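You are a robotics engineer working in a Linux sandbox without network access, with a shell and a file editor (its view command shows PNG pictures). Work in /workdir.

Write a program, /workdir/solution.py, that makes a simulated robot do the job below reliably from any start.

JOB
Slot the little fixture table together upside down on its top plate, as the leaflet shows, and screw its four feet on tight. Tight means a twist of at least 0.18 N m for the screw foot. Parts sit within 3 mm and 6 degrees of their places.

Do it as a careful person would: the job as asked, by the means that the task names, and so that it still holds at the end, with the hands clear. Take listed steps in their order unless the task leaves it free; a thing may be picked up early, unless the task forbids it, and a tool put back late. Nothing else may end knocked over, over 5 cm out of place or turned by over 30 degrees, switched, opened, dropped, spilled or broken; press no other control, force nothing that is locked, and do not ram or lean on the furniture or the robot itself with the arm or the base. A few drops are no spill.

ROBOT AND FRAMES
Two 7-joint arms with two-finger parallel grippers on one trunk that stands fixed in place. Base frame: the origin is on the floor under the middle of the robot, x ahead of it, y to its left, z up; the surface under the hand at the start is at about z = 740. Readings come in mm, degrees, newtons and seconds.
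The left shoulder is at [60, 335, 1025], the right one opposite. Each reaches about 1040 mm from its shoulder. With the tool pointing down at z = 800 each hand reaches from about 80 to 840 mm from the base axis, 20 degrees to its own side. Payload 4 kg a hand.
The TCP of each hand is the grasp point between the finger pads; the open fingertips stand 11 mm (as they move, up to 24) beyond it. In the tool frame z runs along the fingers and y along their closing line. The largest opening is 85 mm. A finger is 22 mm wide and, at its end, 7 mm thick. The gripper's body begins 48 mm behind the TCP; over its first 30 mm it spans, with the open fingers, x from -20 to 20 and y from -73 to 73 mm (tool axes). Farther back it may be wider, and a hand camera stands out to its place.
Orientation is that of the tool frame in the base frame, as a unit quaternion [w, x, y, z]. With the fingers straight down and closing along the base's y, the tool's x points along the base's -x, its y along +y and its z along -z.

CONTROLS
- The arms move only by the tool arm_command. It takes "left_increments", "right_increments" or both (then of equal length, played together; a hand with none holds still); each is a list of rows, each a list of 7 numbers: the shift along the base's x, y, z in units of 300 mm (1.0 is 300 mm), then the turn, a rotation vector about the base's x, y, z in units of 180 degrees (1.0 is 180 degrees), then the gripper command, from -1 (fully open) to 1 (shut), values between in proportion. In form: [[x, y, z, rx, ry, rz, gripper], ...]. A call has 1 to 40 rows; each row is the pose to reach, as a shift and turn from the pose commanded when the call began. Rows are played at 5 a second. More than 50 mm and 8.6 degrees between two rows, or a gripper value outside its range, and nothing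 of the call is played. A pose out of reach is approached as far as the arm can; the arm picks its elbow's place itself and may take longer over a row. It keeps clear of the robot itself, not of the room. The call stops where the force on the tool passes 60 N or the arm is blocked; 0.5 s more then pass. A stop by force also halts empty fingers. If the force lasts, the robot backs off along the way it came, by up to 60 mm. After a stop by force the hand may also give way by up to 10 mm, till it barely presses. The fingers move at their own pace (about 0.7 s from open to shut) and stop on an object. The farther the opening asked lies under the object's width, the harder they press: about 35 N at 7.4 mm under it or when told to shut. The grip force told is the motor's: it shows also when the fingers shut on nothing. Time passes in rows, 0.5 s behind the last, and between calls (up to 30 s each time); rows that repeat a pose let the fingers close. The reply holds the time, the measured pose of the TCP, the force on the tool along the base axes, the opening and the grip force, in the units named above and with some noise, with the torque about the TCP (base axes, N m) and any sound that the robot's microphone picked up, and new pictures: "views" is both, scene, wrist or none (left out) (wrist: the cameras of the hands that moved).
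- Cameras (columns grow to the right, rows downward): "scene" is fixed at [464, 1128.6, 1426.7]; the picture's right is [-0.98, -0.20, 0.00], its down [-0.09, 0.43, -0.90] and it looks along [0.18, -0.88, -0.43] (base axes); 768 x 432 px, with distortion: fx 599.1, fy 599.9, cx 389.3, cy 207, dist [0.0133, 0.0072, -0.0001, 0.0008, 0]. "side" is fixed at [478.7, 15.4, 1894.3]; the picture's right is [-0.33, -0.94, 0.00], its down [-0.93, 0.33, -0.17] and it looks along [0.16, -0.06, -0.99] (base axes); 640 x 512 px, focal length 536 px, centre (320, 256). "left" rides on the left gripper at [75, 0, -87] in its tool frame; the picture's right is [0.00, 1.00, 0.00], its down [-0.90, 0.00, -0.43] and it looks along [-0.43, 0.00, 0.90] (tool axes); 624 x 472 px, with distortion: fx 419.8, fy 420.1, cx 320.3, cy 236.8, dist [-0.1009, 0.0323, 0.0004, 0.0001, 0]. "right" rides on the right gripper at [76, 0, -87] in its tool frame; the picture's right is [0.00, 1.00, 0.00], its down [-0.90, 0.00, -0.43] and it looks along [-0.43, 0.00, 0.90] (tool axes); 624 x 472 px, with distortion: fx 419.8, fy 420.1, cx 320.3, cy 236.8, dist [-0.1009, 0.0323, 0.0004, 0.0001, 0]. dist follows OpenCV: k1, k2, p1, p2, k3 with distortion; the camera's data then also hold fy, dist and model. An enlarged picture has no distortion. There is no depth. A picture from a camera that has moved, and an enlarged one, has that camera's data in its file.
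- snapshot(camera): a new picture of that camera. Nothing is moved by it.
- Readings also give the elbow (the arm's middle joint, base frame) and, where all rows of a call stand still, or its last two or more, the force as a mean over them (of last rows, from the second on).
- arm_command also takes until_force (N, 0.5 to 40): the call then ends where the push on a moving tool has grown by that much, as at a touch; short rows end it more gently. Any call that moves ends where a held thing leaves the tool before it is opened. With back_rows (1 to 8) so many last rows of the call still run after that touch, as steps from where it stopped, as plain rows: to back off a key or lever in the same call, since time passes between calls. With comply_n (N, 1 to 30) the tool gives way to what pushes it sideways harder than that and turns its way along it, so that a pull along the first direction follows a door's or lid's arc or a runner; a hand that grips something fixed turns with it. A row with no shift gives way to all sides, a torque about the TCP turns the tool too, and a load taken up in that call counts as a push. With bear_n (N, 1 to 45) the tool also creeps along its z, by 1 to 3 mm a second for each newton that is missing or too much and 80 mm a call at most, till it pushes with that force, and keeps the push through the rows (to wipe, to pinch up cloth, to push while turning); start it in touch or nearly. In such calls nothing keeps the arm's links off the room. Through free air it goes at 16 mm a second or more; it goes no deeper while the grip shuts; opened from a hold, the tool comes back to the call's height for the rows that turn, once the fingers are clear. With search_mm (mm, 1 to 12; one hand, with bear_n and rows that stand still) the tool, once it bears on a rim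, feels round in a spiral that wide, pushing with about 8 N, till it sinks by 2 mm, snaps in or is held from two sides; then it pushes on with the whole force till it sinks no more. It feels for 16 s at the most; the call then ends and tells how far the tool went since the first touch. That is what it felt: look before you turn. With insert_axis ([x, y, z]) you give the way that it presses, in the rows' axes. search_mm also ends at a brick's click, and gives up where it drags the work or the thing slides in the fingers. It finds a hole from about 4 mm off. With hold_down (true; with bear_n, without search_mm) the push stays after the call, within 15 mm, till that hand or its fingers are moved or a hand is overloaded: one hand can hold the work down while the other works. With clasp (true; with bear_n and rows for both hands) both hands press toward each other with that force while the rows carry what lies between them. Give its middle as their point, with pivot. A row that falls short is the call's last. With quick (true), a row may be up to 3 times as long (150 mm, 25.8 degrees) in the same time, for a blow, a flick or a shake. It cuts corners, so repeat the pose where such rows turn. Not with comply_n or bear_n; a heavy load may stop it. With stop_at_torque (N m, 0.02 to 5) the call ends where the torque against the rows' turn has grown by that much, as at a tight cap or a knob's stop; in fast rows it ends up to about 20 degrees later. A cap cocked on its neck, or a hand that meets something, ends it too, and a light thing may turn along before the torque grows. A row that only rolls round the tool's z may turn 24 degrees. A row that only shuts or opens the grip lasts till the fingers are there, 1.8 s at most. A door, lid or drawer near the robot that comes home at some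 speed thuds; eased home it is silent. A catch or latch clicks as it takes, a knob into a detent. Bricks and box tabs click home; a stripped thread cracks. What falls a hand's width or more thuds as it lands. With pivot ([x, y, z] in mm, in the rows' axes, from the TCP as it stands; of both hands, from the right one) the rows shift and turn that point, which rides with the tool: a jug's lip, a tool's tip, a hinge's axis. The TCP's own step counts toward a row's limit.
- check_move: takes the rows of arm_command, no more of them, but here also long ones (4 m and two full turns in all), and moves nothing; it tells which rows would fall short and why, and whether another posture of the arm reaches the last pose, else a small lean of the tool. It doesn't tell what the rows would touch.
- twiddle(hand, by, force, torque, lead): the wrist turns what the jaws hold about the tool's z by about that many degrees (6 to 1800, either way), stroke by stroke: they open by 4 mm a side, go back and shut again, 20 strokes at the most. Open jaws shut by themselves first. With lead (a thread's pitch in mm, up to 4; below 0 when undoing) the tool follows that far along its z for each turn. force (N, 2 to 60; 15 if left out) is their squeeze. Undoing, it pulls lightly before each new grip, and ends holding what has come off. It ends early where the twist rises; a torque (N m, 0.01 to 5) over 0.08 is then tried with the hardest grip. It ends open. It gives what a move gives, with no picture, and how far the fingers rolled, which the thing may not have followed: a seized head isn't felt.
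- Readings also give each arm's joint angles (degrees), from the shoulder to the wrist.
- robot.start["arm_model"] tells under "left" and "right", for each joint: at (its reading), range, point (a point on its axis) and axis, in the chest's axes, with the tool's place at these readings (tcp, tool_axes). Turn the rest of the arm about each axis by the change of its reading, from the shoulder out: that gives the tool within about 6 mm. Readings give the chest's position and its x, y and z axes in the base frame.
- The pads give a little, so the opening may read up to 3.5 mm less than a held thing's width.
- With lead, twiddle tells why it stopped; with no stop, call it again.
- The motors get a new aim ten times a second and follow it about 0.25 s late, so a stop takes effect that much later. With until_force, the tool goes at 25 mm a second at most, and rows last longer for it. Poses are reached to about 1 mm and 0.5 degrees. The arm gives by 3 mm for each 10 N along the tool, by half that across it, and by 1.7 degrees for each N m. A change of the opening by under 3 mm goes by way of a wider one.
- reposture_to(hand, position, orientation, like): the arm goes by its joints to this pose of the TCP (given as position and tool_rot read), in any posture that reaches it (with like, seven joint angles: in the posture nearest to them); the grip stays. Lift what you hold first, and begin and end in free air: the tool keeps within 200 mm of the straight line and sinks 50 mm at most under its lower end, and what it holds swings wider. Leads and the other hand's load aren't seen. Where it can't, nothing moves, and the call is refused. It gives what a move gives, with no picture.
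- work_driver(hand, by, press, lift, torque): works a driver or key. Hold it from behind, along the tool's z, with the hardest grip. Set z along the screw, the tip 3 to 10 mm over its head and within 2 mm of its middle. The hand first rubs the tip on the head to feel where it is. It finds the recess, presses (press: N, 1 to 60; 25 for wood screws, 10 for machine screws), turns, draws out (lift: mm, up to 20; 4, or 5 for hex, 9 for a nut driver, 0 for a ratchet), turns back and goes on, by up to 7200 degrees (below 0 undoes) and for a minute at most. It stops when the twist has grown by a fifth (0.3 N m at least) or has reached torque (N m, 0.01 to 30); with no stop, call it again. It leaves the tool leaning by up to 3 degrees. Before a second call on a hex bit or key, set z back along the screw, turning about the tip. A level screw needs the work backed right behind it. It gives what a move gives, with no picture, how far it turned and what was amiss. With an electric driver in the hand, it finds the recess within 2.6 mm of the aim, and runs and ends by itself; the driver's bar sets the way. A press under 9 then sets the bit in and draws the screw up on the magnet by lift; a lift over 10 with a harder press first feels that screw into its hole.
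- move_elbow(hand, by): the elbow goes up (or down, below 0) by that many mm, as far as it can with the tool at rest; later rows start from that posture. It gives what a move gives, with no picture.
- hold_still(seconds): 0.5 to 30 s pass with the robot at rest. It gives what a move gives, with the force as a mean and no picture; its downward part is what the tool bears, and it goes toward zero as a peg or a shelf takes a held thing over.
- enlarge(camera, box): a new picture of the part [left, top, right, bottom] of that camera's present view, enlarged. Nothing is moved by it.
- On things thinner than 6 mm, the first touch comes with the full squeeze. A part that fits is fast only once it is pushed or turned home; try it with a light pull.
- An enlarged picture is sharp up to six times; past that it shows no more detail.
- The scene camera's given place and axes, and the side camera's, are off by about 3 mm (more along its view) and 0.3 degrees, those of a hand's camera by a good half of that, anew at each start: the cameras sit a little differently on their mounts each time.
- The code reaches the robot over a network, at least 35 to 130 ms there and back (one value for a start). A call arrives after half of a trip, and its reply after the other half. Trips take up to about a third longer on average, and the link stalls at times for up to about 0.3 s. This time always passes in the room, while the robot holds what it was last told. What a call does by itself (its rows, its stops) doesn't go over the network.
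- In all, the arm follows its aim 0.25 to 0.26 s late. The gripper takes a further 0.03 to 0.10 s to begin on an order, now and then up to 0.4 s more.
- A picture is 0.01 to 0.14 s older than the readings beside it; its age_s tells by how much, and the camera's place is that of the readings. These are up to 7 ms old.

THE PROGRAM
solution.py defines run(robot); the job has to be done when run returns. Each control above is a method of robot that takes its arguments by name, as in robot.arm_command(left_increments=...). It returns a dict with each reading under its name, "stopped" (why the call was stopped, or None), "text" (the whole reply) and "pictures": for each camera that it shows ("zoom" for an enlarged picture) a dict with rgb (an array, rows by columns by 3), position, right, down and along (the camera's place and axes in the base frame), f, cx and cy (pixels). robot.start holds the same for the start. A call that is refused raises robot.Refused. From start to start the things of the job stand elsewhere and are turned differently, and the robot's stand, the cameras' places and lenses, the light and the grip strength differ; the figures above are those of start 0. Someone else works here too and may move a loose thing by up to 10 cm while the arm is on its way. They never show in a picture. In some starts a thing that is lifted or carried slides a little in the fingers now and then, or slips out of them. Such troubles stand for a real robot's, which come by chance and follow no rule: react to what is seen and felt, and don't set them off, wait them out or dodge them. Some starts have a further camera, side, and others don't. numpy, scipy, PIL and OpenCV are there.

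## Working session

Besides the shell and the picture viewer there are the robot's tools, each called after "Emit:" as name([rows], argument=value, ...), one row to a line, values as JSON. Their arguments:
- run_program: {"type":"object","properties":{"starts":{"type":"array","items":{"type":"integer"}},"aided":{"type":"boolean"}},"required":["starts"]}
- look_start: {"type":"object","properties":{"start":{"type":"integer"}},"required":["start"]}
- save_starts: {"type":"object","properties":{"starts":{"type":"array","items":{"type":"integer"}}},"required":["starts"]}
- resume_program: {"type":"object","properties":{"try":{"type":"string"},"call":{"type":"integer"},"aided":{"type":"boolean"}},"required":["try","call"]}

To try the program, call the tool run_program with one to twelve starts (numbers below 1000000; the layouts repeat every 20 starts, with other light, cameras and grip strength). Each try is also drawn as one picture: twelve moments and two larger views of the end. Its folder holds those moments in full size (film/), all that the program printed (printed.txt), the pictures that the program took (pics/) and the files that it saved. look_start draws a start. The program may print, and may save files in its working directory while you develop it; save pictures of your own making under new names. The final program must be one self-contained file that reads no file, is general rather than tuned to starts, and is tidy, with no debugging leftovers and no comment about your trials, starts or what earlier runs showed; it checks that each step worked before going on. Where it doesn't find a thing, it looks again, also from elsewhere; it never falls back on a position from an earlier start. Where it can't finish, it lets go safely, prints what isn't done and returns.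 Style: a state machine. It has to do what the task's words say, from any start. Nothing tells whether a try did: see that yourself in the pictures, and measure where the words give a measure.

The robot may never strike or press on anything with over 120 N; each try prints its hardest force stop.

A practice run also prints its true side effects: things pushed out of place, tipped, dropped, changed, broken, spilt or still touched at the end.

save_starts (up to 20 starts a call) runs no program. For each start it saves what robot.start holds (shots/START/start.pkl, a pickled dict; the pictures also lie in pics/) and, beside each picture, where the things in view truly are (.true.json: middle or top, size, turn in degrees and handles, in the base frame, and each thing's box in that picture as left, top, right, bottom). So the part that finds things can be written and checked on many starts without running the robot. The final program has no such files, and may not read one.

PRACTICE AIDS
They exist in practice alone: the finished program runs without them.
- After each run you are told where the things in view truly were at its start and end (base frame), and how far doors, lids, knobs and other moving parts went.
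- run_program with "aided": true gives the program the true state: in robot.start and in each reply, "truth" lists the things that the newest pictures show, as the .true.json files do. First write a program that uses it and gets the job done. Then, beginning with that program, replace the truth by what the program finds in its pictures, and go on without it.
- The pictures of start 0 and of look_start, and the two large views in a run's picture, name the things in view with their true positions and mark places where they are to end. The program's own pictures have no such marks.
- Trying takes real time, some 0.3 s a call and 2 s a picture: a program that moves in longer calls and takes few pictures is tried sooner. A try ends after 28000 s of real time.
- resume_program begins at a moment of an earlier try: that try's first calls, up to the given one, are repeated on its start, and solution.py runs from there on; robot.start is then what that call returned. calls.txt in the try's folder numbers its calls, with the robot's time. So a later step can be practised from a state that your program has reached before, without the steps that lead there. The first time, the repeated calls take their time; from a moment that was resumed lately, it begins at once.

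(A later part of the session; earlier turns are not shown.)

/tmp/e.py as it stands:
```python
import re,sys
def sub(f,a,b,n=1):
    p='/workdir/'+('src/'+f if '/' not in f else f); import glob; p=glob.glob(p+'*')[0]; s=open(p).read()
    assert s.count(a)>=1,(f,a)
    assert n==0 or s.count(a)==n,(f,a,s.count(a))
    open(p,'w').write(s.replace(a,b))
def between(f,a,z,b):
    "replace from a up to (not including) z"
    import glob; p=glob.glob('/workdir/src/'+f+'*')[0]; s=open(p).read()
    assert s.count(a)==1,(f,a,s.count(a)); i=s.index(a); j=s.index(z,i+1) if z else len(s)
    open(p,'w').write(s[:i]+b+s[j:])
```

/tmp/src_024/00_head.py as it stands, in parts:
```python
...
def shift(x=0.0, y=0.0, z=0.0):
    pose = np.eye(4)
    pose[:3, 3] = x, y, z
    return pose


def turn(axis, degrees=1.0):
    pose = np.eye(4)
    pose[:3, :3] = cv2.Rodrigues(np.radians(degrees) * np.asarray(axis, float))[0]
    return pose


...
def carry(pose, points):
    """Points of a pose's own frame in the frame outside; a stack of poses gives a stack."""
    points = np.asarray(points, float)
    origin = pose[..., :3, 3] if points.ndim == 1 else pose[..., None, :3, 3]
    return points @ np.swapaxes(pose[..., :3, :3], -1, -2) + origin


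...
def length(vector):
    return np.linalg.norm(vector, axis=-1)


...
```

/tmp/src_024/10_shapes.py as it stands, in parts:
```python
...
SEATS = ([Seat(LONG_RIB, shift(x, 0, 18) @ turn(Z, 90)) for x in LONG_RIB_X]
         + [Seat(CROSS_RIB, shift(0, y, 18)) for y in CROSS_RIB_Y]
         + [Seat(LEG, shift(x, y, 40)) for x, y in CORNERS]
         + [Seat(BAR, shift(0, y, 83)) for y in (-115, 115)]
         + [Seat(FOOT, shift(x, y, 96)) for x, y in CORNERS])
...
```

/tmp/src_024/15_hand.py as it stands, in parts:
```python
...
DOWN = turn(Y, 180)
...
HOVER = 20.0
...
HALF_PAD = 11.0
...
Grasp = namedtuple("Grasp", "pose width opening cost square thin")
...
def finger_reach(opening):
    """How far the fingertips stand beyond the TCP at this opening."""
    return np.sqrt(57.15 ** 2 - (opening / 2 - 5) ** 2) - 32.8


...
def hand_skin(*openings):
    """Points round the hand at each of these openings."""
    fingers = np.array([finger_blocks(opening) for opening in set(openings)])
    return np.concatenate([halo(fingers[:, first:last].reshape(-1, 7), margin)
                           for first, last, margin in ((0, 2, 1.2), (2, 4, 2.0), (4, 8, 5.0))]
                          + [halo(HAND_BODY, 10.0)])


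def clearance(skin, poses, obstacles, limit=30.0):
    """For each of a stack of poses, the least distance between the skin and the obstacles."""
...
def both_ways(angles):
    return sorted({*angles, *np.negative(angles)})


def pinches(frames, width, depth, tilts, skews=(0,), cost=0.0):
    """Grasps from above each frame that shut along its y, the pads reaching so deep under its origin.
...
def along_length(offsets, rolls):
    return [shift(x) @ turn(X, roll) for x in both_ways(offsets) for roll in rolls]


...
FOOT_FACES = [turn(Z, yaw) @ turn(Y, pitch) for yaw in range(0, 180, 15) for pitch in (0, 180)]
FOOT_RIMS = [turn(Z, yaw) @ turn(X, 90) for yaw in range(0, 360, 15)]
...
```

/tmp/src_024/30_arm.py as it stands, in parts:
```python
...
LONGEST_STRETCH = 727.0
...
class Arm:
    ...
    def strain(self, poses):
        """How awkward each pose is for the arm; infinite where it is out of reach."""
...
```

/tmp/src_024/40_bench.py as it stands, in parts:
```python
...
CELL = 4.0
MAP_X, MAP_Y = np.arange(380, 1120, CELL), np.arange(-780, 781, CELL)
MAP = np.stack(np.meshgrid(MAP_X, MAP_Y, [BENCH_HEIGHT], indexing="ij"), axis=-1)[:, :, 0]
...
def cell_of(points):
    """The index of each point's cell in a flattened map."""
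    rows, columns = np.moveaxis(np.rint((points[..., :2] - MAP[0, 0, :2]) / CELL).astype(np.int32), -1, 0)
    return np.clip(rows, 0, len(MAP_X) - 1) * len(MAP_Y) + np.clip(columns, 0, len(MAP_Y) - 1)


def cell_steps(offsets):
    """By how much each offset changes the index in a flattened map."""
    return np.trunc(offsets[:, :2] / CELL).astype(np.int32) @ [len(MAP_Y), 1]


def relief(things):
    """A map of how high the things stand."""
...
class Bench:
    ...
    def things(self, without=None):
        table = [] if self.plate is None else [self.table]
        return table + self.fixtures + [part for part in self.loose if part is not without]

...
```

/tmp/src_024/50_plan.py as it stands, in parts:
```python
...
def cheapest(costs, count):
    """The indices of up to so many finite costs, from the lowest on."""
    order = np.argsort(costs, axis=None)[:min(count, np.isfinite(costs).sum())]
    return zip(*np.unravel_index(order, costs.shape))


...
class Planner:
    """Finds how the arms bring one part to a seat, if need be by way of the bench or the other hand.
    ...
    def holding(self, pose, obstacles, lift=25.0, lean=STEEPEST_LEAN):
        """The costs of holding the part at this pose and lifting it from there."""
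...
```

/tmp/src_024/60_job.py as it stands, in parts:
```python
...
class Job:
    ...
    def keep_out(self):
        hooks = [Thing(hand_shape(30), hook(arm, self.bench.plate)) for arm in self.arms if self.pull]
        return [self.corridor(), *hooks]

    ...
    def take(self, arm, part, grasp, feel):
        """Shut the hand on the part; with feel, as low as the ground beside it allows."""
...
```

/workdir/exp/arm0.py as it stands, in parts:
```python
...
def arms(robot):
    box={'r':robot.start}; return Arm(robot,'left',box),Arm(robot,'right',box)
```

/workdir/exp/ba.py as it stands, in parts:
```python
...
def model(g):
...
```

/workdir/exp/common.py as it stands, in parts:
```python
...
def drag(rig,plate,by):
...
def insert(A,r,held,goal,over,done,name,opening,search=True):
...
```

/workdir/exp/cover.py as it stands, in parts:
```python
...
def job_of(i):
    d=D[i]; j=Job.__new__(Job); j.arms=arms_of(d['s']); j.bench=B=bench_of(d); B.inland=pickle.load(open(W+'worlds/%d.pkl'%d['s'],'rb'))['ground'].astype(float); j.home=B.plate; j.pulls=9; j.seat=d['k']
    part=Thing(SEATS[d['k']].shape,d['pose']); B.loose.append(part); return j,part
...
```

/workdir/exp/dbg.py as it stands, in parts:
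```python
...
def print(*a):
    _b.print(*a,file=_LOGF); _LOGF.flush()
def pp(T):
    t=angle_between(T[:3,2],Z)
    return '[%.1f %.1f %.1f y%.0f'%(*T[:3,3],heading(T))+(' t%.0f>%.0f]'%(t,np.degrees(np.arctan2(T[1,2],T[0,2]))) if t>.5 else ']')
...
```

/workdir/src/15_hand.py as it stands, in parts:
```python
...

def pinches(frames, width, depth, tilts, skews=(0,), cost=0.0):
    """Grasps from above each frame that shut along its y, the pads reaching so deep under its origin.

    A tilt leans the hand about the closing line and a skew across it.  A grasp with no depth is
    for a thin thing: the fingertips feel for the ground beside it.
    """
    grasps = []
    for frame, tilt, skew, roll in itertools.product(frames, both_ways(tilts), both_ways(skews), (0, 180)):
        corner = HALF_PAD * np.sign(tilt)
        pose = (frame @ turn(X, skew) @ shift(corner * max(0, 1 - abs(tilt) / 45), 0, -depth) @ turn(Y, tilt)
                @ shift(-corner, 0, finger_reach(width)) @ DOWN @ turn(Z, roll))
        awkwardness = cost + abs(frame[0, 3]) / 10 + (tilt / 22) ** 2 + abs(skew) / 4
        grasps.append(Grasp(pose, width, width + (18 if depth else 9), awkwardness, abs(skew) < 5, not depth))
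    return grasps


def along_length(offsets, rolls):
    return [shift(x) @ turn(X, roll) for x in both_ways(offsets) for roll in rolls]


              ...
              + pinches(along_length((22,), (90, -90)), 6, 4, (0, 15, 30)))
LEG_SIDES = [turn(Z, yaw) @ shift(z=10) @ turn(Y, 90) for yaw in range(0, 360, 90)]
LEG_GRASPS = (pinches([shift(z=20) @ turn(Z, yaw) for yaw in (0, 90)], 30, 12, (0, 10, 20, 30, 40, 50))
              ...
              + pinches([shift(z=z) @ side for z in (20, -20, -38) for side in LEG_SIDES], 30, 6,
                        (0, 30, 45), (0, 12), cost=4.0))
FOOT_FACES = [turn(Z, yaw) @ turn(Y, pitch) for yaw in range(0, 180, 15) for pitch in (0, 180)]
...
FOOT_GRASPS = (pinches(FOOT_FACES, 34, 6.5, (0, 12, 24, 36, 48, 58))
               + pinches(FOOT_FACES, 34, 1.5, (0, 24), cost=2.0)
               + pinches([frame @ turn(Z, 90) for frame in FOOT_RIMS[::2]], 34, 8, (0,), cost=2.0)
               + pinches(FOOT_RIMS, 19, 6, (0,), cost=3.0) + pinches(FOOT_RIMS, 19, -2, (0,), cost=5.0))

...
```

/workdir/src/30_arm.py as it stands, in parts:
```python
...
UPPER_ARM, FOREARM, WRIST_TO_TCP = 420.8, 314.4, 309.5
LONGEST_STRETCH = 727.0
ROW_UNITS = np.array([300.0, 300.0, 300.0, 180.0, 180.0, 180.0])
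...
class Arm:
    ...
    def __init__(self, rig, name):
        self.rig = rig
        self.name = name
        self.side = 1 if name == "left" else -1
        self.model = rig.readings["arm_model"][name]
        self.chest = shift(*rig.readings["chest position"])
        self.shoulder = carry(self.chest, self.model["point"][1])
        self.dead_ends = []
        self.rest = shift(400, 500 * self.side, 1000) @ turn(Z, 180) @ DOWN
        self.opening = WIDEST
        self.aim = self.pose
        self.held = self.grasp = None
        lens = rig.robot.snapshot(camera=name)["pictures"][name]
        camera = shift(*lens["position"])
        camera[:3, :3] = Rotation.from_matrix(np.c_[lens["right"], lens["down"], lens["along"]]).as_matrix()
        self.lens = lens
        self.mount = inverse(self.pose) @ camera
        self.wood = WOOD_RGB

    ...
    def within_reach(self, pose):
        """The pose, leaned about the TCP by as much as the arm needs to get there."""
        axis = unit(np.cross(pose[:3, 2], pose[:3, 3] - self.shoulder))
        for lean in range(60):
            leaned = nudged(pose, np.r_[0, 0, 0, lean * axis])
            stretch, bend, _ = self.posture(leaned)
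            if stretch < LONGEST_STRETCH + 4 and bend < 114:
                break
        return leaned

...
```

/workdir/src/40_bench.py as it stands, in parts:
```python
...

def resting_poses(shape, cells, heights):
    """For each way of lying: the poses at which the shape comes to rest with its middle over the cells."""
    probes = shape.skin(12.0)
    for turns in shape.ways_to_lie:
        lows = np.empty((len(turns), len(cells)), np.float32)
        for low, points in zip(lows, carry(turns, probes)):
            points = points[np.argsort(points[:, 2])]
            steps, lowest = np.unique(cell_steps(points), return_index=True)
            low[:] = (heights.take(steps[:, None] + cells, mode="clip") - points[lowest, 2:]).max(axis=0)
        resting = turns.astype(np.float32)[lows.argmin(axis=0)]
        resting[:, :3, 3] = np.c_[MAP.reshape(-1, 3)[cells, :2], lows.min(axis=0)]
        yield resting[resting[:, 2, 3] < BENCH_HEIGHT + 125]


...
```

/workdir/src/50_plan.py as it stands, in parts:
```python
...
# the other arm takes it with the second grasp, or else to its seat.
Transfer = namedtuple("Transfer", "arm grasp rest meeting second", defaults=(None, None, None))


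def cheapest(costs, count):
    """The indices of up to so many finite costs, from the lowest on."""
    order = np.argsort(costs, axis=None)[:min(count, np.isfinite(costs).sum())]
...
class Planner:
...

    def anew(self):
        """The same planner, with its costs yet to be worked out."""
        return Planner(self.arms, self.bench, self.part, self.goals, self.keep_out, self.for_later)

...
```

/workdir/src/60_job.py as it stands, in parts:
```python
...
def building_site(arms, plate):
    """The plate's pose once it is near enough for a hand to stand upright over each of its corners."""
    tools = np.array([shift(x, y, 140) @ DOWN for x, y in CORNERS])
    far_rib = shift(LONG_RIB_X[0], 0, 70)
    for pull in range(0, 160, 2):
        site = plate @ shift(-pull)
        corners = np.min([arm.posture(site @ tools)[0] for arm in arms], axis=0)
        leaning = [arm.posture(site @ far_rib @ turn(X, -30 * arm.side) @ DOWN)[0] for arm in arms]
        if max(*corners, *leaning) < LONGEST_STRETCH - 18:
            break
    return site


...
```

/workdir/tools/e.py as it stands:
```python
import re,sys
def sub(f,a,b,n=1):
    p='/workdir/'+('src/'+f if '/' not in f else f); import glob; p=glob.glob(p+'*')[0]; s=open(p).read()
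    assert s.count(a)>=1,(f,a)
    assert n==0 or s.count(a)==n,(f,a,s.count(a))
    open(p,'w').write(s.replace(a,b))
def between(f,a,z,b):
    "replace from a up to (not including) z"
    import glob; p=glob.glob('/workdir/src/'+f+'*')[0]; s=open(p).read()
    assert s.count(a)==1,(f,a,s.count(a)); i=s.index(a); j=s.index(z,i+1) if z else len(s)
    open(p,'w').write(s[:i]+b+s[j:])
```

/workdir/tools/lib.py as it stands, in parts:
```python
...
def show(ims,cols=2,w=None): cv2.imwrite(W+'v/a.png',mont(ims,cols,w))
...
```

View /workdir/v/a.png

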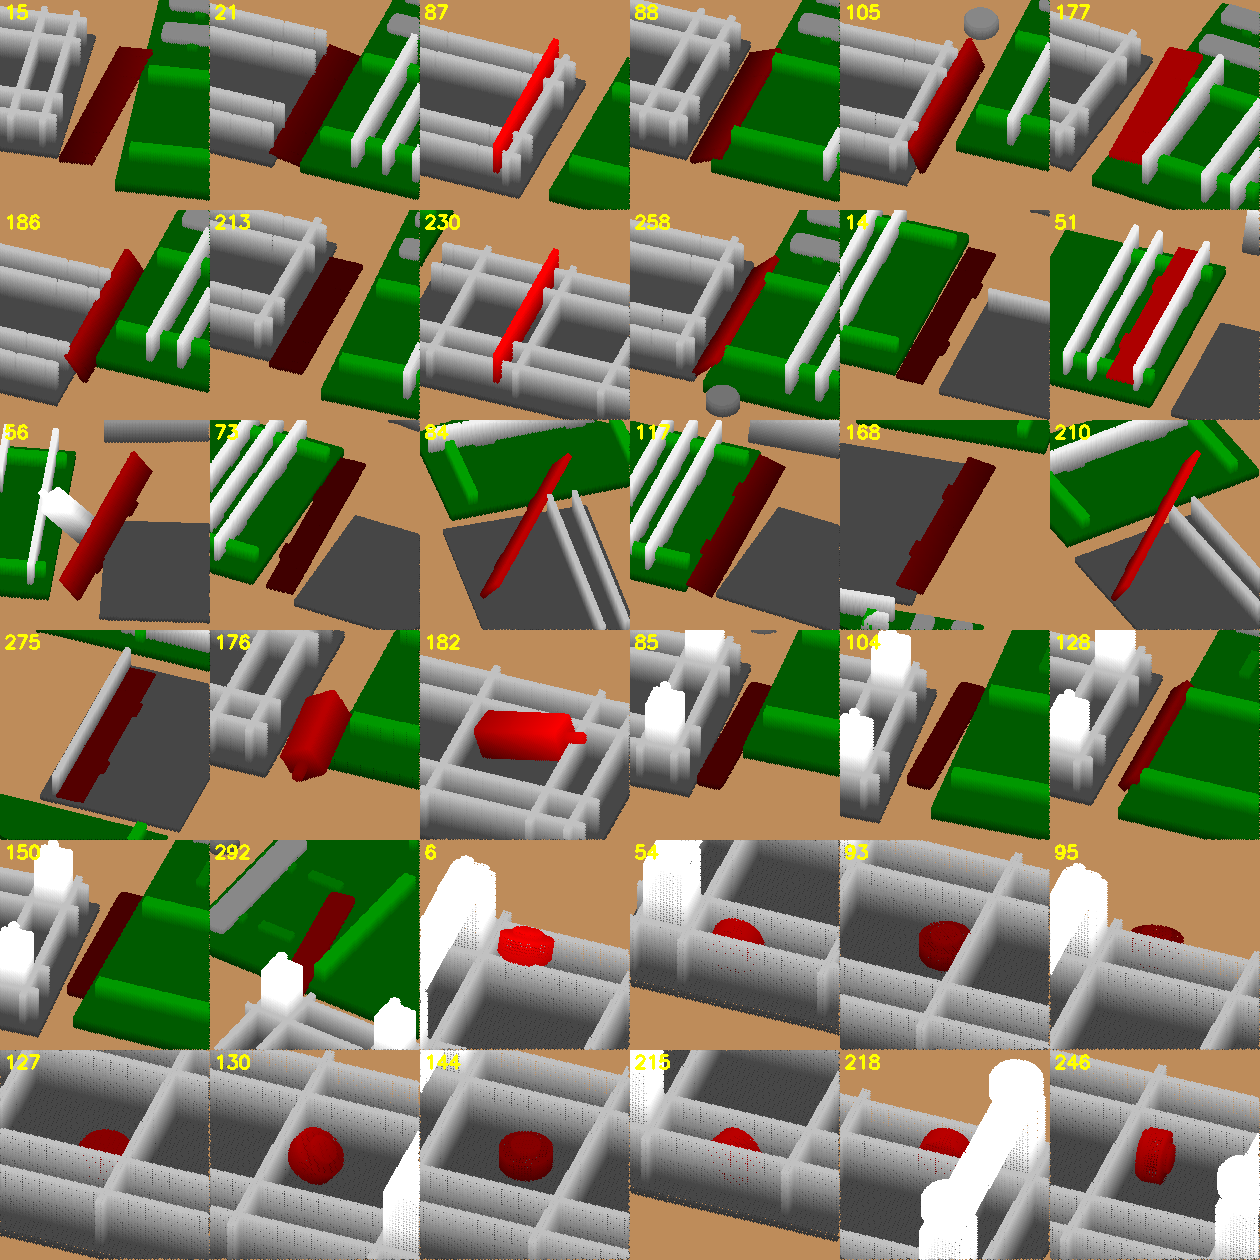

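```bash
cd /workdir && cat > /tmp/ed.py <<'E'
exec(open('/workdir/tools/e.py').read())
sub('30','self.shoulder = carry(self.chest, self.model["point"][1])','self.shoulder = carry(self.chest, [60, 335 * self.side, 0])')
sub('30','LONGEST_STRETCH = 727.0','LONGEST_STRETCH = 729.0')
sub('30','stretch < LONGEST_STRETCH + 4','stretch < LONGEST_STRETCH + 2')
sub('60','LONGEST_STRETCH - 18','LONGEST_STRETCH - 20')
between('15','def pinches(','def along_length','''def pinches(frames, width, depth, tilts, skews=(0,), cost=0.0, play=18):
    """Grasps from above each frame that shut along its y, the pads reaching so deep under its origin.

    A tilt leans the hand about the closing line and a skew across it.  A grasp with no depth is
    for a thin thing: the fingertips feel for the ground beside it.
    """
    grasps = []
    for frame, tilt, skew, roll in itertools.product(frames, both_ways(tilts), both_ways(skews), (0, 180)):
        corner = HALF_PAD * np.sign(tilt)
        pose = (frame @ turn(X, skew) @ shift(corner * max(0, 1 - abs(tilt) / 45), 0, -depth) @ turn(Y, tilt)
                @ shift(-corner, 0, finger_reach(width)) @ DOWN @ turn(Z, roll))
        awkwardness = cost + abs(frame[0, 3]) / 10 + (tilt / 22) ** 2 + abs(skew) / 4 + (skew / 12) ** 4
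        grasps.append(Grasp(pose, width, width + play, awkwardness, abs(skew) < 5, not depth))
    return grasps


''')
between('15','def along_length','LEG_SIDES =','''def along_length(offsets, rolls, height=0):
    return [shift(x) @ turn(X, roll) @ shift(z=height) for x in both_ways(offsets) for roll in rolls]


PRESSES = pinches([turn(Z, yaw) for yaw in range(0, 180, 15)], 0, 0, (0, 15, 30, 45))
RIB_GRASPS = (pinches(along_length((0, 22), (0, 180)), 4, 4, (0, 10, 20, 30, 38))
              + pinches(along_length((0, 22, 44), (0, 180), 18), 4, 9, (0, 15, 30), cost=5.0, play=10)
              + pinches(along_length((0, 22, 44), (90, -90)), 36, 0, (0, 12), (0, 8), play=9))
BAR_GRASPS = (pinches(along_length((0, 25), (0,)), 24, 0, (0, 8, 16, 24), (0, 4, 8, 12, 15, 17.5), play=9)
              + pinches(along_length((48,), (0,)), 24, 0, (0, 16), (0, 8), cost=2.0, play=9)
              + pinches(along_length((22,), (90, -90)), 6, 4, (0, 15, 30)))
''')
sub('15','''                        (0, 30, 45), (0, 12), cost=4.0))''','''                        (0, 30, 45), (0, 12), cost=4.0, play=12))''')
sub('15','''               + pinches(FOOT_FACES, 34, 1.5, (0, 24), cost=2.0)
               + pinches([frame @ turn(Z, 90) for frame in FOOT_RIMS[::2]], 34, 8, (0,), cost=2.0)
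               + pinches(FOOT_RIMS, 19, 6, (0,), cost=3.0) + pinches(FOOT_RIMS, 19, -2, (0,), cost=5.0))''','''               + pinches(FOOT_FACES, 34, 1.5, (0, 24), cost=2.0, play=9)
               + pinches([frame @ turn(Z, 90) for frame in FOOT_RIMS[::2]], 34, 5, (0,), cost=2.0, play=9)
               + pinches(FOOT_RIMS, 19, 6, (0,), cost=3.0) + pinches(FOOT_RIMS, 19, -2, (0,), cost=5.0, play=9))''')
sub('40','''def resting_poses(''','''def walking_distances(start, free, steps=60):
    """A map of the length of the shortest way from the start's cell through the free cells."""
    distances = np.full(free.shape, np.inf)
    distances.ravel()[cell_of(start)] = 0
    strides = CELL * np.hypot(*np.mgrid[-1:2, -1:2])
    for _ in range(steps):
        distances = np.where(free, ndimage.grey_erosion(distances, structure=-strides), distances)
    return distances


def way_to(cell, distances):
    """The shifts along the shortest way to the cell, from a map of walking distances."""
    cells, around = [cell], np.add.outer(len(MAP_Y) * np.arange(-1, 2), np.arange(-1, 2)).ravel()
    while distances.take(cells[0]) > 0:
        cells.insert(0, min(cells[0] + around, key=distances.take))
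    return MAP.reshape(-1, 3)[cells] - MAP.reshape(-1, 3)[cells[0]]


def resting_poses(''')
sub('50','''defaults=(None, None, None))
''','''defaults=(None, None, None))

# The arm presses its shut fingers on a part at the tool's pose and draws it along by the shifts.
Drag = namedtuple("Drag", "arm tool shifts")
''')
sub('50','''    def anew(self):''','''    def drag(self):
        """How to draw a part that no hand can take to where it has more room; or None."""
        shape, middle, heights = self.part.shape, self.part.middle, relief(self.bench.things(self.part))
        skin = carry(self.part.pose, shape.skin(4.0))
        core = carry(self.part.pose, np.clip(shape.skin(), np.minimum(shape.low + 5, 0), np.maximum(shape.high - 5, 0)))
        free = self.bench.inland > min(60, self.bench.inland.take(cell_of(middle)) - 1)
        for step, height in zip(cell_steps(core - middle), core[:, 2]):
            under = np.roll(heights, -step)
            free &= under < max(height, under.take(cell_of(middle))) + 1
        distances = walking_distances(middle, free)
        room = CELL * ndimage.distance_transform_edt(heights < skin[:, 2].min() + 4)
        farness = np.min([length(MAP[..., :2] - arm.shoulder[:2]) for arm in self.arms], axis=0)
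        costs = distances / 12 - np.minimum(room, 65) + np.maximum(farness - 700, 0) / 3
        gains = np.where(costs < costs.take(cell_of(middle)) - 4, costs, np.inf).ravel()
        for cell, in itertools.islice(cheapest(gains, 400), 0, None, 40):
            shifts = way_to(cell, distances)
            for spot in carry(self.part.pose, np.outer((0, -0.3, 0.3), shape.high * X)):
                top = skin[length(skin[:, :2] - spot[:2]) < 8, 2].max()
                tools = np.array([shift(*spot[:2], top) @ press.pose for press in PRESSES])
                stations = np.array([shift(*by) @ tools for by in (HOVER * Z, *shifts[::-4], shifts[0])])
                strains = np.array([arm.strain(stations).max(axis=0) for arm in self.arms])
                for row, column in cheapest(strains + [press.cost for press in PRESSES], 200):
                    if clearance(hand_skin(0), stations[:, column], self.obstacles, 1.0).min() > 0:
                        return Drag(self.arms[row], tools[column], shifts)
        return None

    def anew(self):''')
E
python3 /tmp/ed.py && cp /tmp/cover /tmp/cover0 && time tools/cover "[$(grep NOGRASP /tmp/cover0 | awk '{printf "%s,",$1}')]"; cat /tmp/cover
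```

```text
cross NOGRASP 3; cross direct 3; cross drag 3; cross meet 1; long direct 1; long drag 7; long meet 1; screw NOGRASP 5; screw drag 7; stub drag 2; tie NOGRASP 1; tie direct 1; tie drag 4; 6 screw NOGRASP table [63. 73. 39.] [ 0.44 -0.17 -0.88] 1.4s
14 long drag else [ 55. 198.  -4.] [ 0. -1.  0.] 0.2s
15 cross NOGRASP else [ -15. -186.    2.] [ 0.03 -0.98 -0.17] 0.2s
21 cross NOGRASP else [   5. -162.   -0.] [-0.   -0.98  0.2 ] 0.2s
51 long drag else [ 54. 229.  28.] [0. 1. 0.] 0.2s
54 screw NOGRASP table [-65.  71.  17.] [0.1 1.  0. ] 1.3s
56 long drag else [ 74. 151.  14.] [-0.   -0.69  0.72] 0.3s
73 long drag else [ 63. 193.  -4.] [-0.  1.  0.] 0.2s
84 long drag table [  4. 107.  20.] [0.01 0.63 0.77] 0.3s
85 tie NOGRASP else [  -3. -168.   -3.] [0. 0. 1.] 2.5s
87 cross direct table [  -0. -121.   36.] [-0. -0.  1.] 0.3s
88 cross drag else [  -9. -174.    4.] [ 0.   -0.9  -0.43] 0.3s
93 screw drag table [20. 24.  9.] [ 0. -0. -1.] 6.3s
95 screw drag else [110.  78.   7.] [-0.23 -0.08 -0.97] 1.1s
104 tie drag else [  40. -178.   -3.] [0. 0. 1.] 2.3s
105 cross drag else [  19. -154.   11.] [-0.   -0.41  0.91] 0.3s
117 long drag else [ 39. 187.   1.] [ 0.    0.95 -0.3 ] 0.2s
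127 screw drag table [-19.  23.  10.] [-0.  0.  1.] 7.0s
128 tie drag else [   8. -178.    5.] [-0.   -0.73  0.69] 4.3s
130 screw drag table [ 13. -19.  16.] [-0.    0.58 -0.82] 4.8s
144 screw drag table [17. 45.  9.] [ 0.  0. -1.] 5.2s
150 tie drag else [  47. -174.   -3.] [-0.  0.  1.] 1.6s
168 long meet else [105.  16.   1.] [-0.02  0.99 -0.16] 0.3s
176 stub drag else [ -56. -181.   14.] [0.52 0.86 0.  ] 1.0s
177 cross meet else [   3. -203.   26.] [-0. -1. -0.] 0.5s
182 stub drag table [ 26. -51.  26.] [-0.95 -0.    0.3 ] 0.4s
186 cross direct else [  40. -156.   10.] [-0.   -0.57  0.82] 0.5s
210 long direct table [ 15. 131.  24.] [0.04 0.55 0.83] 0.5s
213 cross drag else [ -15. -170.   -4.] [-0. -1. -0.] 0.2s
215 screw NOGRASP table [-67.  44.  17.] [ 0.82  0.57 -0.  ] 1.3s
218 screw NOGRASP table [ 71. -64.  17.] [-0.99  0.13 -0.  ] 1.4s
230 cross direct table [-0. 21. 36.] [-0. -0.  1.] 0.4s
246 screw drag table [ 28. -19.  17.] [-0.99  0.13 -0.  ] 1.9s
257 tie drag else [  61. -182.    9.] [-0.11  0.24 -0.97] 1.0s
258 cross NOGRASP else [  -1. -165.   10.] [-0.02  0.7   0.71] 0.5s
259 screw NOGRASP table [63. 79. 40.] [-0.49  0.31  0.81] 1.3s
260 screw drag table [34. 64. 17.] [-0.94 -0.35 -0.  ] 1.7s
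275 long drag table [61.  3.  2.] [-0. -1. -0.] 0.2s
292 tie direct else [ 101. -235.    9.] [ 0. -0.  1.] 2.1s
real	0m31.307s
user	0m53.343s
sys	0m3.535s
```

```bash
cd /workdir && cat > /tmp/a.py <<'E'
import sys; ids=list(map(int,sys.argv[1:])); sys.argv=sys.argv[:1]; exec(open('/workdir/exp/cover.py').read())
ims=[]; _w=walking_distances; L=[]
def walking_distances(*a): L.append(_w(*a)); return L[-1]
for i in ids:
    j,part=job_of(i); P=Planner(j.arms,j.bench,part,[j.bench.plate@SEATS[j.seat].pose],j.keep_out(),False); d=P.drag()
    h=relief(j.bench.things(part)); im=np.dstack([np.clip((h-740)*3+40*(h>740),0,255)]*3).astype(np.uint8); im[j.bench.inland<60]+=np.uint8([60,0,0]); im[j.bench.inland==0]=(120,0,0)
    im[relief([part])>740]=(0,0,255); im[np.isfinite(L[-1]),1]=160
    if d:
        for c in cell_of(part.middle+d.shifts): im.reshape(-1,3)[c]=(0,255,255)
        ok=np.isfinite(P.holding(shift(*d.shifts[-1])@part.pose,P.obstacles)).sum(); print(i,d.arm.name,pp(d.tool),d.shifts[-1],'grasps after',ok)
    c=cell_of(part.middle)%len(MAP_Y); im=cv2.resize(im[10:150,c-70:c+70][::-1,::-1],None,fx=1.5,fy=1.5,interpolation=0); cv2.putText(im,str(i),(4,18),0,.6,(0,255,255),2); ims.append(im)
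show(ims,6)
E
python3 /tmp/a.py 15 21 258 85 6 259 14 51 56 73 84 88 93 95 104 105 117 128 150 176 182 213 246 275
```

```text
14 left [653.7 87.6 768.1 y-30.0 z[-0.0, 0.0, -1.0]] [  0. -12.   0.] grasps after 0
51 left [677.7 168.7 800.1 y-30.0 z[-0.0, 0.0, -1.0]] [ 0. 12.  0.] grasps after 0
56 left [680.0 241.1 793.5 y-15.0 z[-0.0, 0.0, -1.0]] [  0. -56.   0.] grasps after 2
73 left [661.3 83.4 768.1 y-30.0 z[-0.0, 0.0, -1.0]] [ 0. -8.  0.] grasps after 6
84 left [610.6 196.8 802.6 y-30.0 z[-0.0, 0.0, -1.0]] [-28.   0.   0.] grasps after 6
88 right [631.3 -184.2 778.6 y30.0 z[0.0, 0.0, -1.0]] [0. 8. 0.] grasps after 0
93 right [618.2 -86.3 789.0 y75.0 z[0.0, 0.0, -1.0]] [-20.  24.   0.] grasps after 22
95 left [737.9 118.6 790.4 y-30.0 z[0.22, -0.13, -0.97]] [56. 40.  0.] grasps after 12
104 right [622.9 -92.8 772.4 y-90.0 z[0.0, 0.5, -0.87]] [136.  44.   0.] grasps after 13
105 right [627.7 -64.6 798.6 y30.0 z[0.0, 0.0, -1.0]] [  0. -12.   0.] grasps after 0
117 left [681.4 177.2 775.6 y-30.0 z[-0.0, 0.0, -1.0]] [ 0. -8.  0.] grasps after 0
128 right [646.0 -194.5 788.0 y-105.0 z[0.13, 0.48, -0.87]] [156.  60.   0.] grasps after 0
150 right [667.7 -237.3 772.2 y75.0 z[0.07, 0.25, -0.97]] [128.  48.   0.] grasps after 17
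176 right [550.3 -91.3 803.8 y45.0 z[0.0, 0.0, -1.0]] [0. 8. 0.] grasps after 0
182 right [633.6 38.6 814.0 y45.0 z[0.0, 0.0, -1.0]] [-24.   0.   0.] grasps after 118
213 right [625.1 -179.9 768.1 y75.0 z[0.0, 0.0, -1.0]] [  0. -12.   0.] grasps after 0
246 right [667.9 -29.6 804.2 y75.0 z[0.0, 0.0, -1.0]] [-28. -28.   0.] grasps after 2
275 right [684.6 -57.2 774.0 y30.0 z[0.0, 0.0, -1.0]] [-48.   0.   0.] grasps after 54
```

View /workdir/v/a.png

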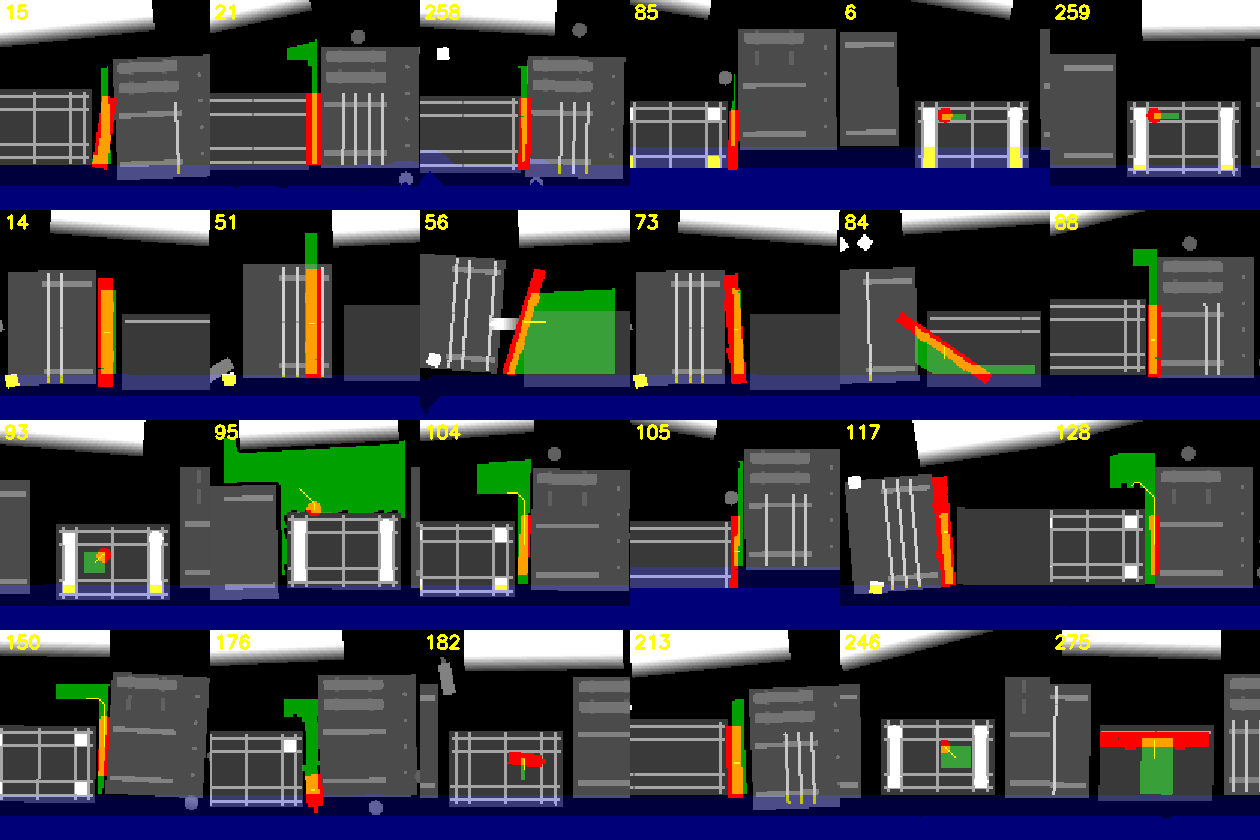

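```bash
cd /workdir && cat > /tmp/ed.py <<'E'
exec(open('/workdir/tools/e.py').read())
between('40','def walking_distances(','def way_to(','''def sliding_efforts(part, heights, ground):
    """A map of the effort to slide the part's middle to each cell: the way's length, and more where it rubs."""
    shape, start, tolls = part.shape, cell_of(part.middle), np.where(ground, 0, np.inf)
    for inset, toll in ((2, CELL), (10, np.inf)):
        core = np.clip(shape.skin(), np.minimum(shape.low + inset, 0), np.maximum(shape.high - inset, 0))
        core, meets = carry(part.pose, core), False
        for step, height in zip(cell_steps(core - part.middle), core[:, 2]):
            under = np.roll(heights, -step)
            meets = meets | (under > max(height, under.take(start)) + 1)
        tolls[meets] += toll
    efforts, strides = np.full(tolls.shape, np.inf), CELL * np.hypot(*np.mgrid[-1:2, -1:2])
    efforts.put(start, 0)
    for _ in range(70):
        efforts = np.minimum(efforts, ndimage.grey_erosion(efforts, structure=-strides) + tolls)
    return efforts


''')
between('40','def way_to(','def resting_poses(','''def way_to(cell, efforts):
    """The shifts along the way of least effort to the cell."""
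    cells, around = [cell], np.add.outer(len(MAP_Y) * np.arange(-1, 2), np.arange(-1, 2)).ravel()
    while efforts.take(cells[0]) > 0:
        cells.insert(0, min(cells[0] + around, key=efforts.take))
    return MAP.reshape(-1, 3)[cells] - MAP.reshape(-1, 3)[cells[0]]


''')
between('50','    def drag(self):','    def anew(self):','''    def ways_into_the_open(self):
        """Ways to slide the part along; first those that end where a hand can take it, in the most room."""
        part, inland, heights = self.part, self.bench.inland, relief(self.bench.things(self.part))
        efforts = sliding_efforts(part, heights, inland > np.clip(inland.take(cell_of(part.middle)) - 1, 0, 60))
        room = CELL * ndimage.distance_transform_edt(heights < carry(part.pose, part.shape.skin())[:, 2].min() + 4)
        farness = np.min([length(MAP[..., :2] - arm.shoulder[:2]) for arm in self.arms], axis=0)
        costs = np.where(efforts > 14, efforts / 30 - np.minimum(room, 65) + np.maximum(farness - 740, 0) / 4, np.inf)
        cells = [cell for cell, in cheapest(costs.ravel(), costs.size)]
        ways = [way_to(cell, efforts) for cell in cells[::len(cells) // 24 + 1]]
        yield from (way for way in ways if np.isfinite(self.holding(shift(*way[-1]) @ part.pose, self.obstacles)).any())
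        yield from (way for way in ways if length(way[-1]) > 25)

    def drag(self):
        """How to draw a part that no hand can take into the open; or None."""
        skin = carry(self.part.pose, self.part.shape.skin(4.0))
        spots = carry(self.part.pose, np.outer((0, -0.4, 0.4), self.part.shape.high * X))
        for shifts in self.ways_into_the_open():
            for x, y, _ in spots:
                top = shift(x, y, skin[length(skin[:, :2] - [x, y]) < 8, 2].max())
                tools = np.array([top @ press.pose for press in PRESSES])
                stations = np.array([shift(*by) @ tools for by in (HOVER * Z, shifts[0], *shifts[::-4])])
                strains = np.array([arm.strain(stations).max(axis=0) for arm in self.arms])
                for row, column in cheapest(strains + [press.cost for press in PRESSES], 100):
                    if clearance(hand_skin(0), stations[:, column], self.obstacles, 1.0).min() > 0:
                        return Drag(self.arms[row], tools[column], shifts)
        return None

''')
sub('50','''# The arm presses its shut fingers on a part at the tool's pose and draws it along by the shifts.''','''# The arm presses its fingertips on a part at the tool's pose and draws it along by the shifts.''')
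E
python3 /tmp/ed.py; sed -i 's/walking_distances/sliding_efforts/g' /tmp/a.py; cp /tmp/a.py tools/dragview.py; time python3 /tmp/a.py 15 21 258 85 6 259 14 51 56 73 84 88 93 95 104 105 117 128 150 176 182 213 246 275
```

```text
15 right [625.0 -196.2 775.8 y30.0 z[0.0, 0.0, -1.0]] [-68.   0.   0.] grasps after 20
21 right [631.0 -124.3 775.2 y45.0 z[0.18, 0.18, -0.97]] [180.  48.   0.] grasps after 2
258 right [618.1 -223.8 792.0 y-30.0 z[0.22, -0.13, -0.97]] [196.  84.   0.] grasps after 1
85 right [606.2 -80.9 772.2 y105.0 z[-0.07, 0.25, -0.97]] [44.  4.  0.] grasps after 0
6 left [671.2 162.9 822.1 y-15.0 z[-0.0, 0.0, -1.0]] [ -4. -40.   0.] grasps after 1
259 left [671.1 168.6 825.9 y-30.0 z[-0.0, 0.0, -1.0]] [  0. -16.   0.] grasps after 1
14 left [651.2 86.1 770.2 y30.0 z[0.22, 0.13, -0.97]] [104. -32.   0.] grasps after 8
51 left [677.7 168.7 800.1 y-15.0 z[-0.0, 0.0, -1.0]] [-112.   12.    0.] grasps after 16
56 left [680.0 241.1 793.5 y-15.0 z[-0.0, 0.0, -1.0]] [ 48. -40.   0.] grasps after 8
73 right [658.7 81.9 770.2 y30.0 z[0.22, 0.13, -0.97]] [ 88. -24.   0.] grasps after 7
84 left [610.6 196.8 802.6 y-30.0 z[-0.0, 0.0, -1.0]] [-28.   0.   0.] grasps after 6
88 right [628.4 -183.5 780.6 y-15.0 z[0.25, -0.07, -0.97]] [180.  60.   0.] grasps after 1
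93 right [618.2 -86.3 789.0 y75.0 z[0.0, 0.0, -1.0]] [-20.  24.   0.] grasps after 22
95 left [737.9 118.6 790.4 y-30.0 z[0.22, -0.13, -0.97]] [56. 40.  0.] grasps after 12
104 right [615.1 -92.2 772.4 y-90.0 z[0.0, 0.5, -0.87]] [128.  44.   0.] grasps after 15
105 right [621.5 -64.6 800.9 y0.0 z[0.5, 0.0, -0.87]] [232.  32.   0.] grasps after 10
117 left [681.4 177.2 775.6 y-15.0 z[-0.0, 0.0, -1.0]] [52. -4.  0.] grasps after 2
128 right [646.0 -194.5 788.0 y-105.0 z[0.13, 0.48, -0.87]] [156.  60.   0.] grasps after 0
150 right [667.7 -237.3 772.2 y75.0 z[0.07, 0.25, -0.97]] [124.  48.   0.] grasps after 19
176 right [549.6 -94.1 805.8 y75.0 z[0.07, 0.25, -0.97]] [220.  52.   0.] grasps after 4
182 right [633.6 38.6 814.0 y45.0 z[0.0, 0.0, -1.0]] [-24.   0.   0.] grasps after 118
213 right [624.3 -182.8 770.2 y75.0 z[0.07, 0.25, -0.97]] [168.  12.   0.] grasps after 3
246 right [667.9 -29.6 804.2 y75.0 z[0.0, 0.0, -1.0]] [-28. -28.   0.] grasps after 2
275 right [684.6 -57.2 774.0 y30.0 z[0.0, 0.0, -1.0]] [-48.   0.   0.] grasps after 54
real	1m26.090s
user	1m23.857s
sys	0m1.040s
```

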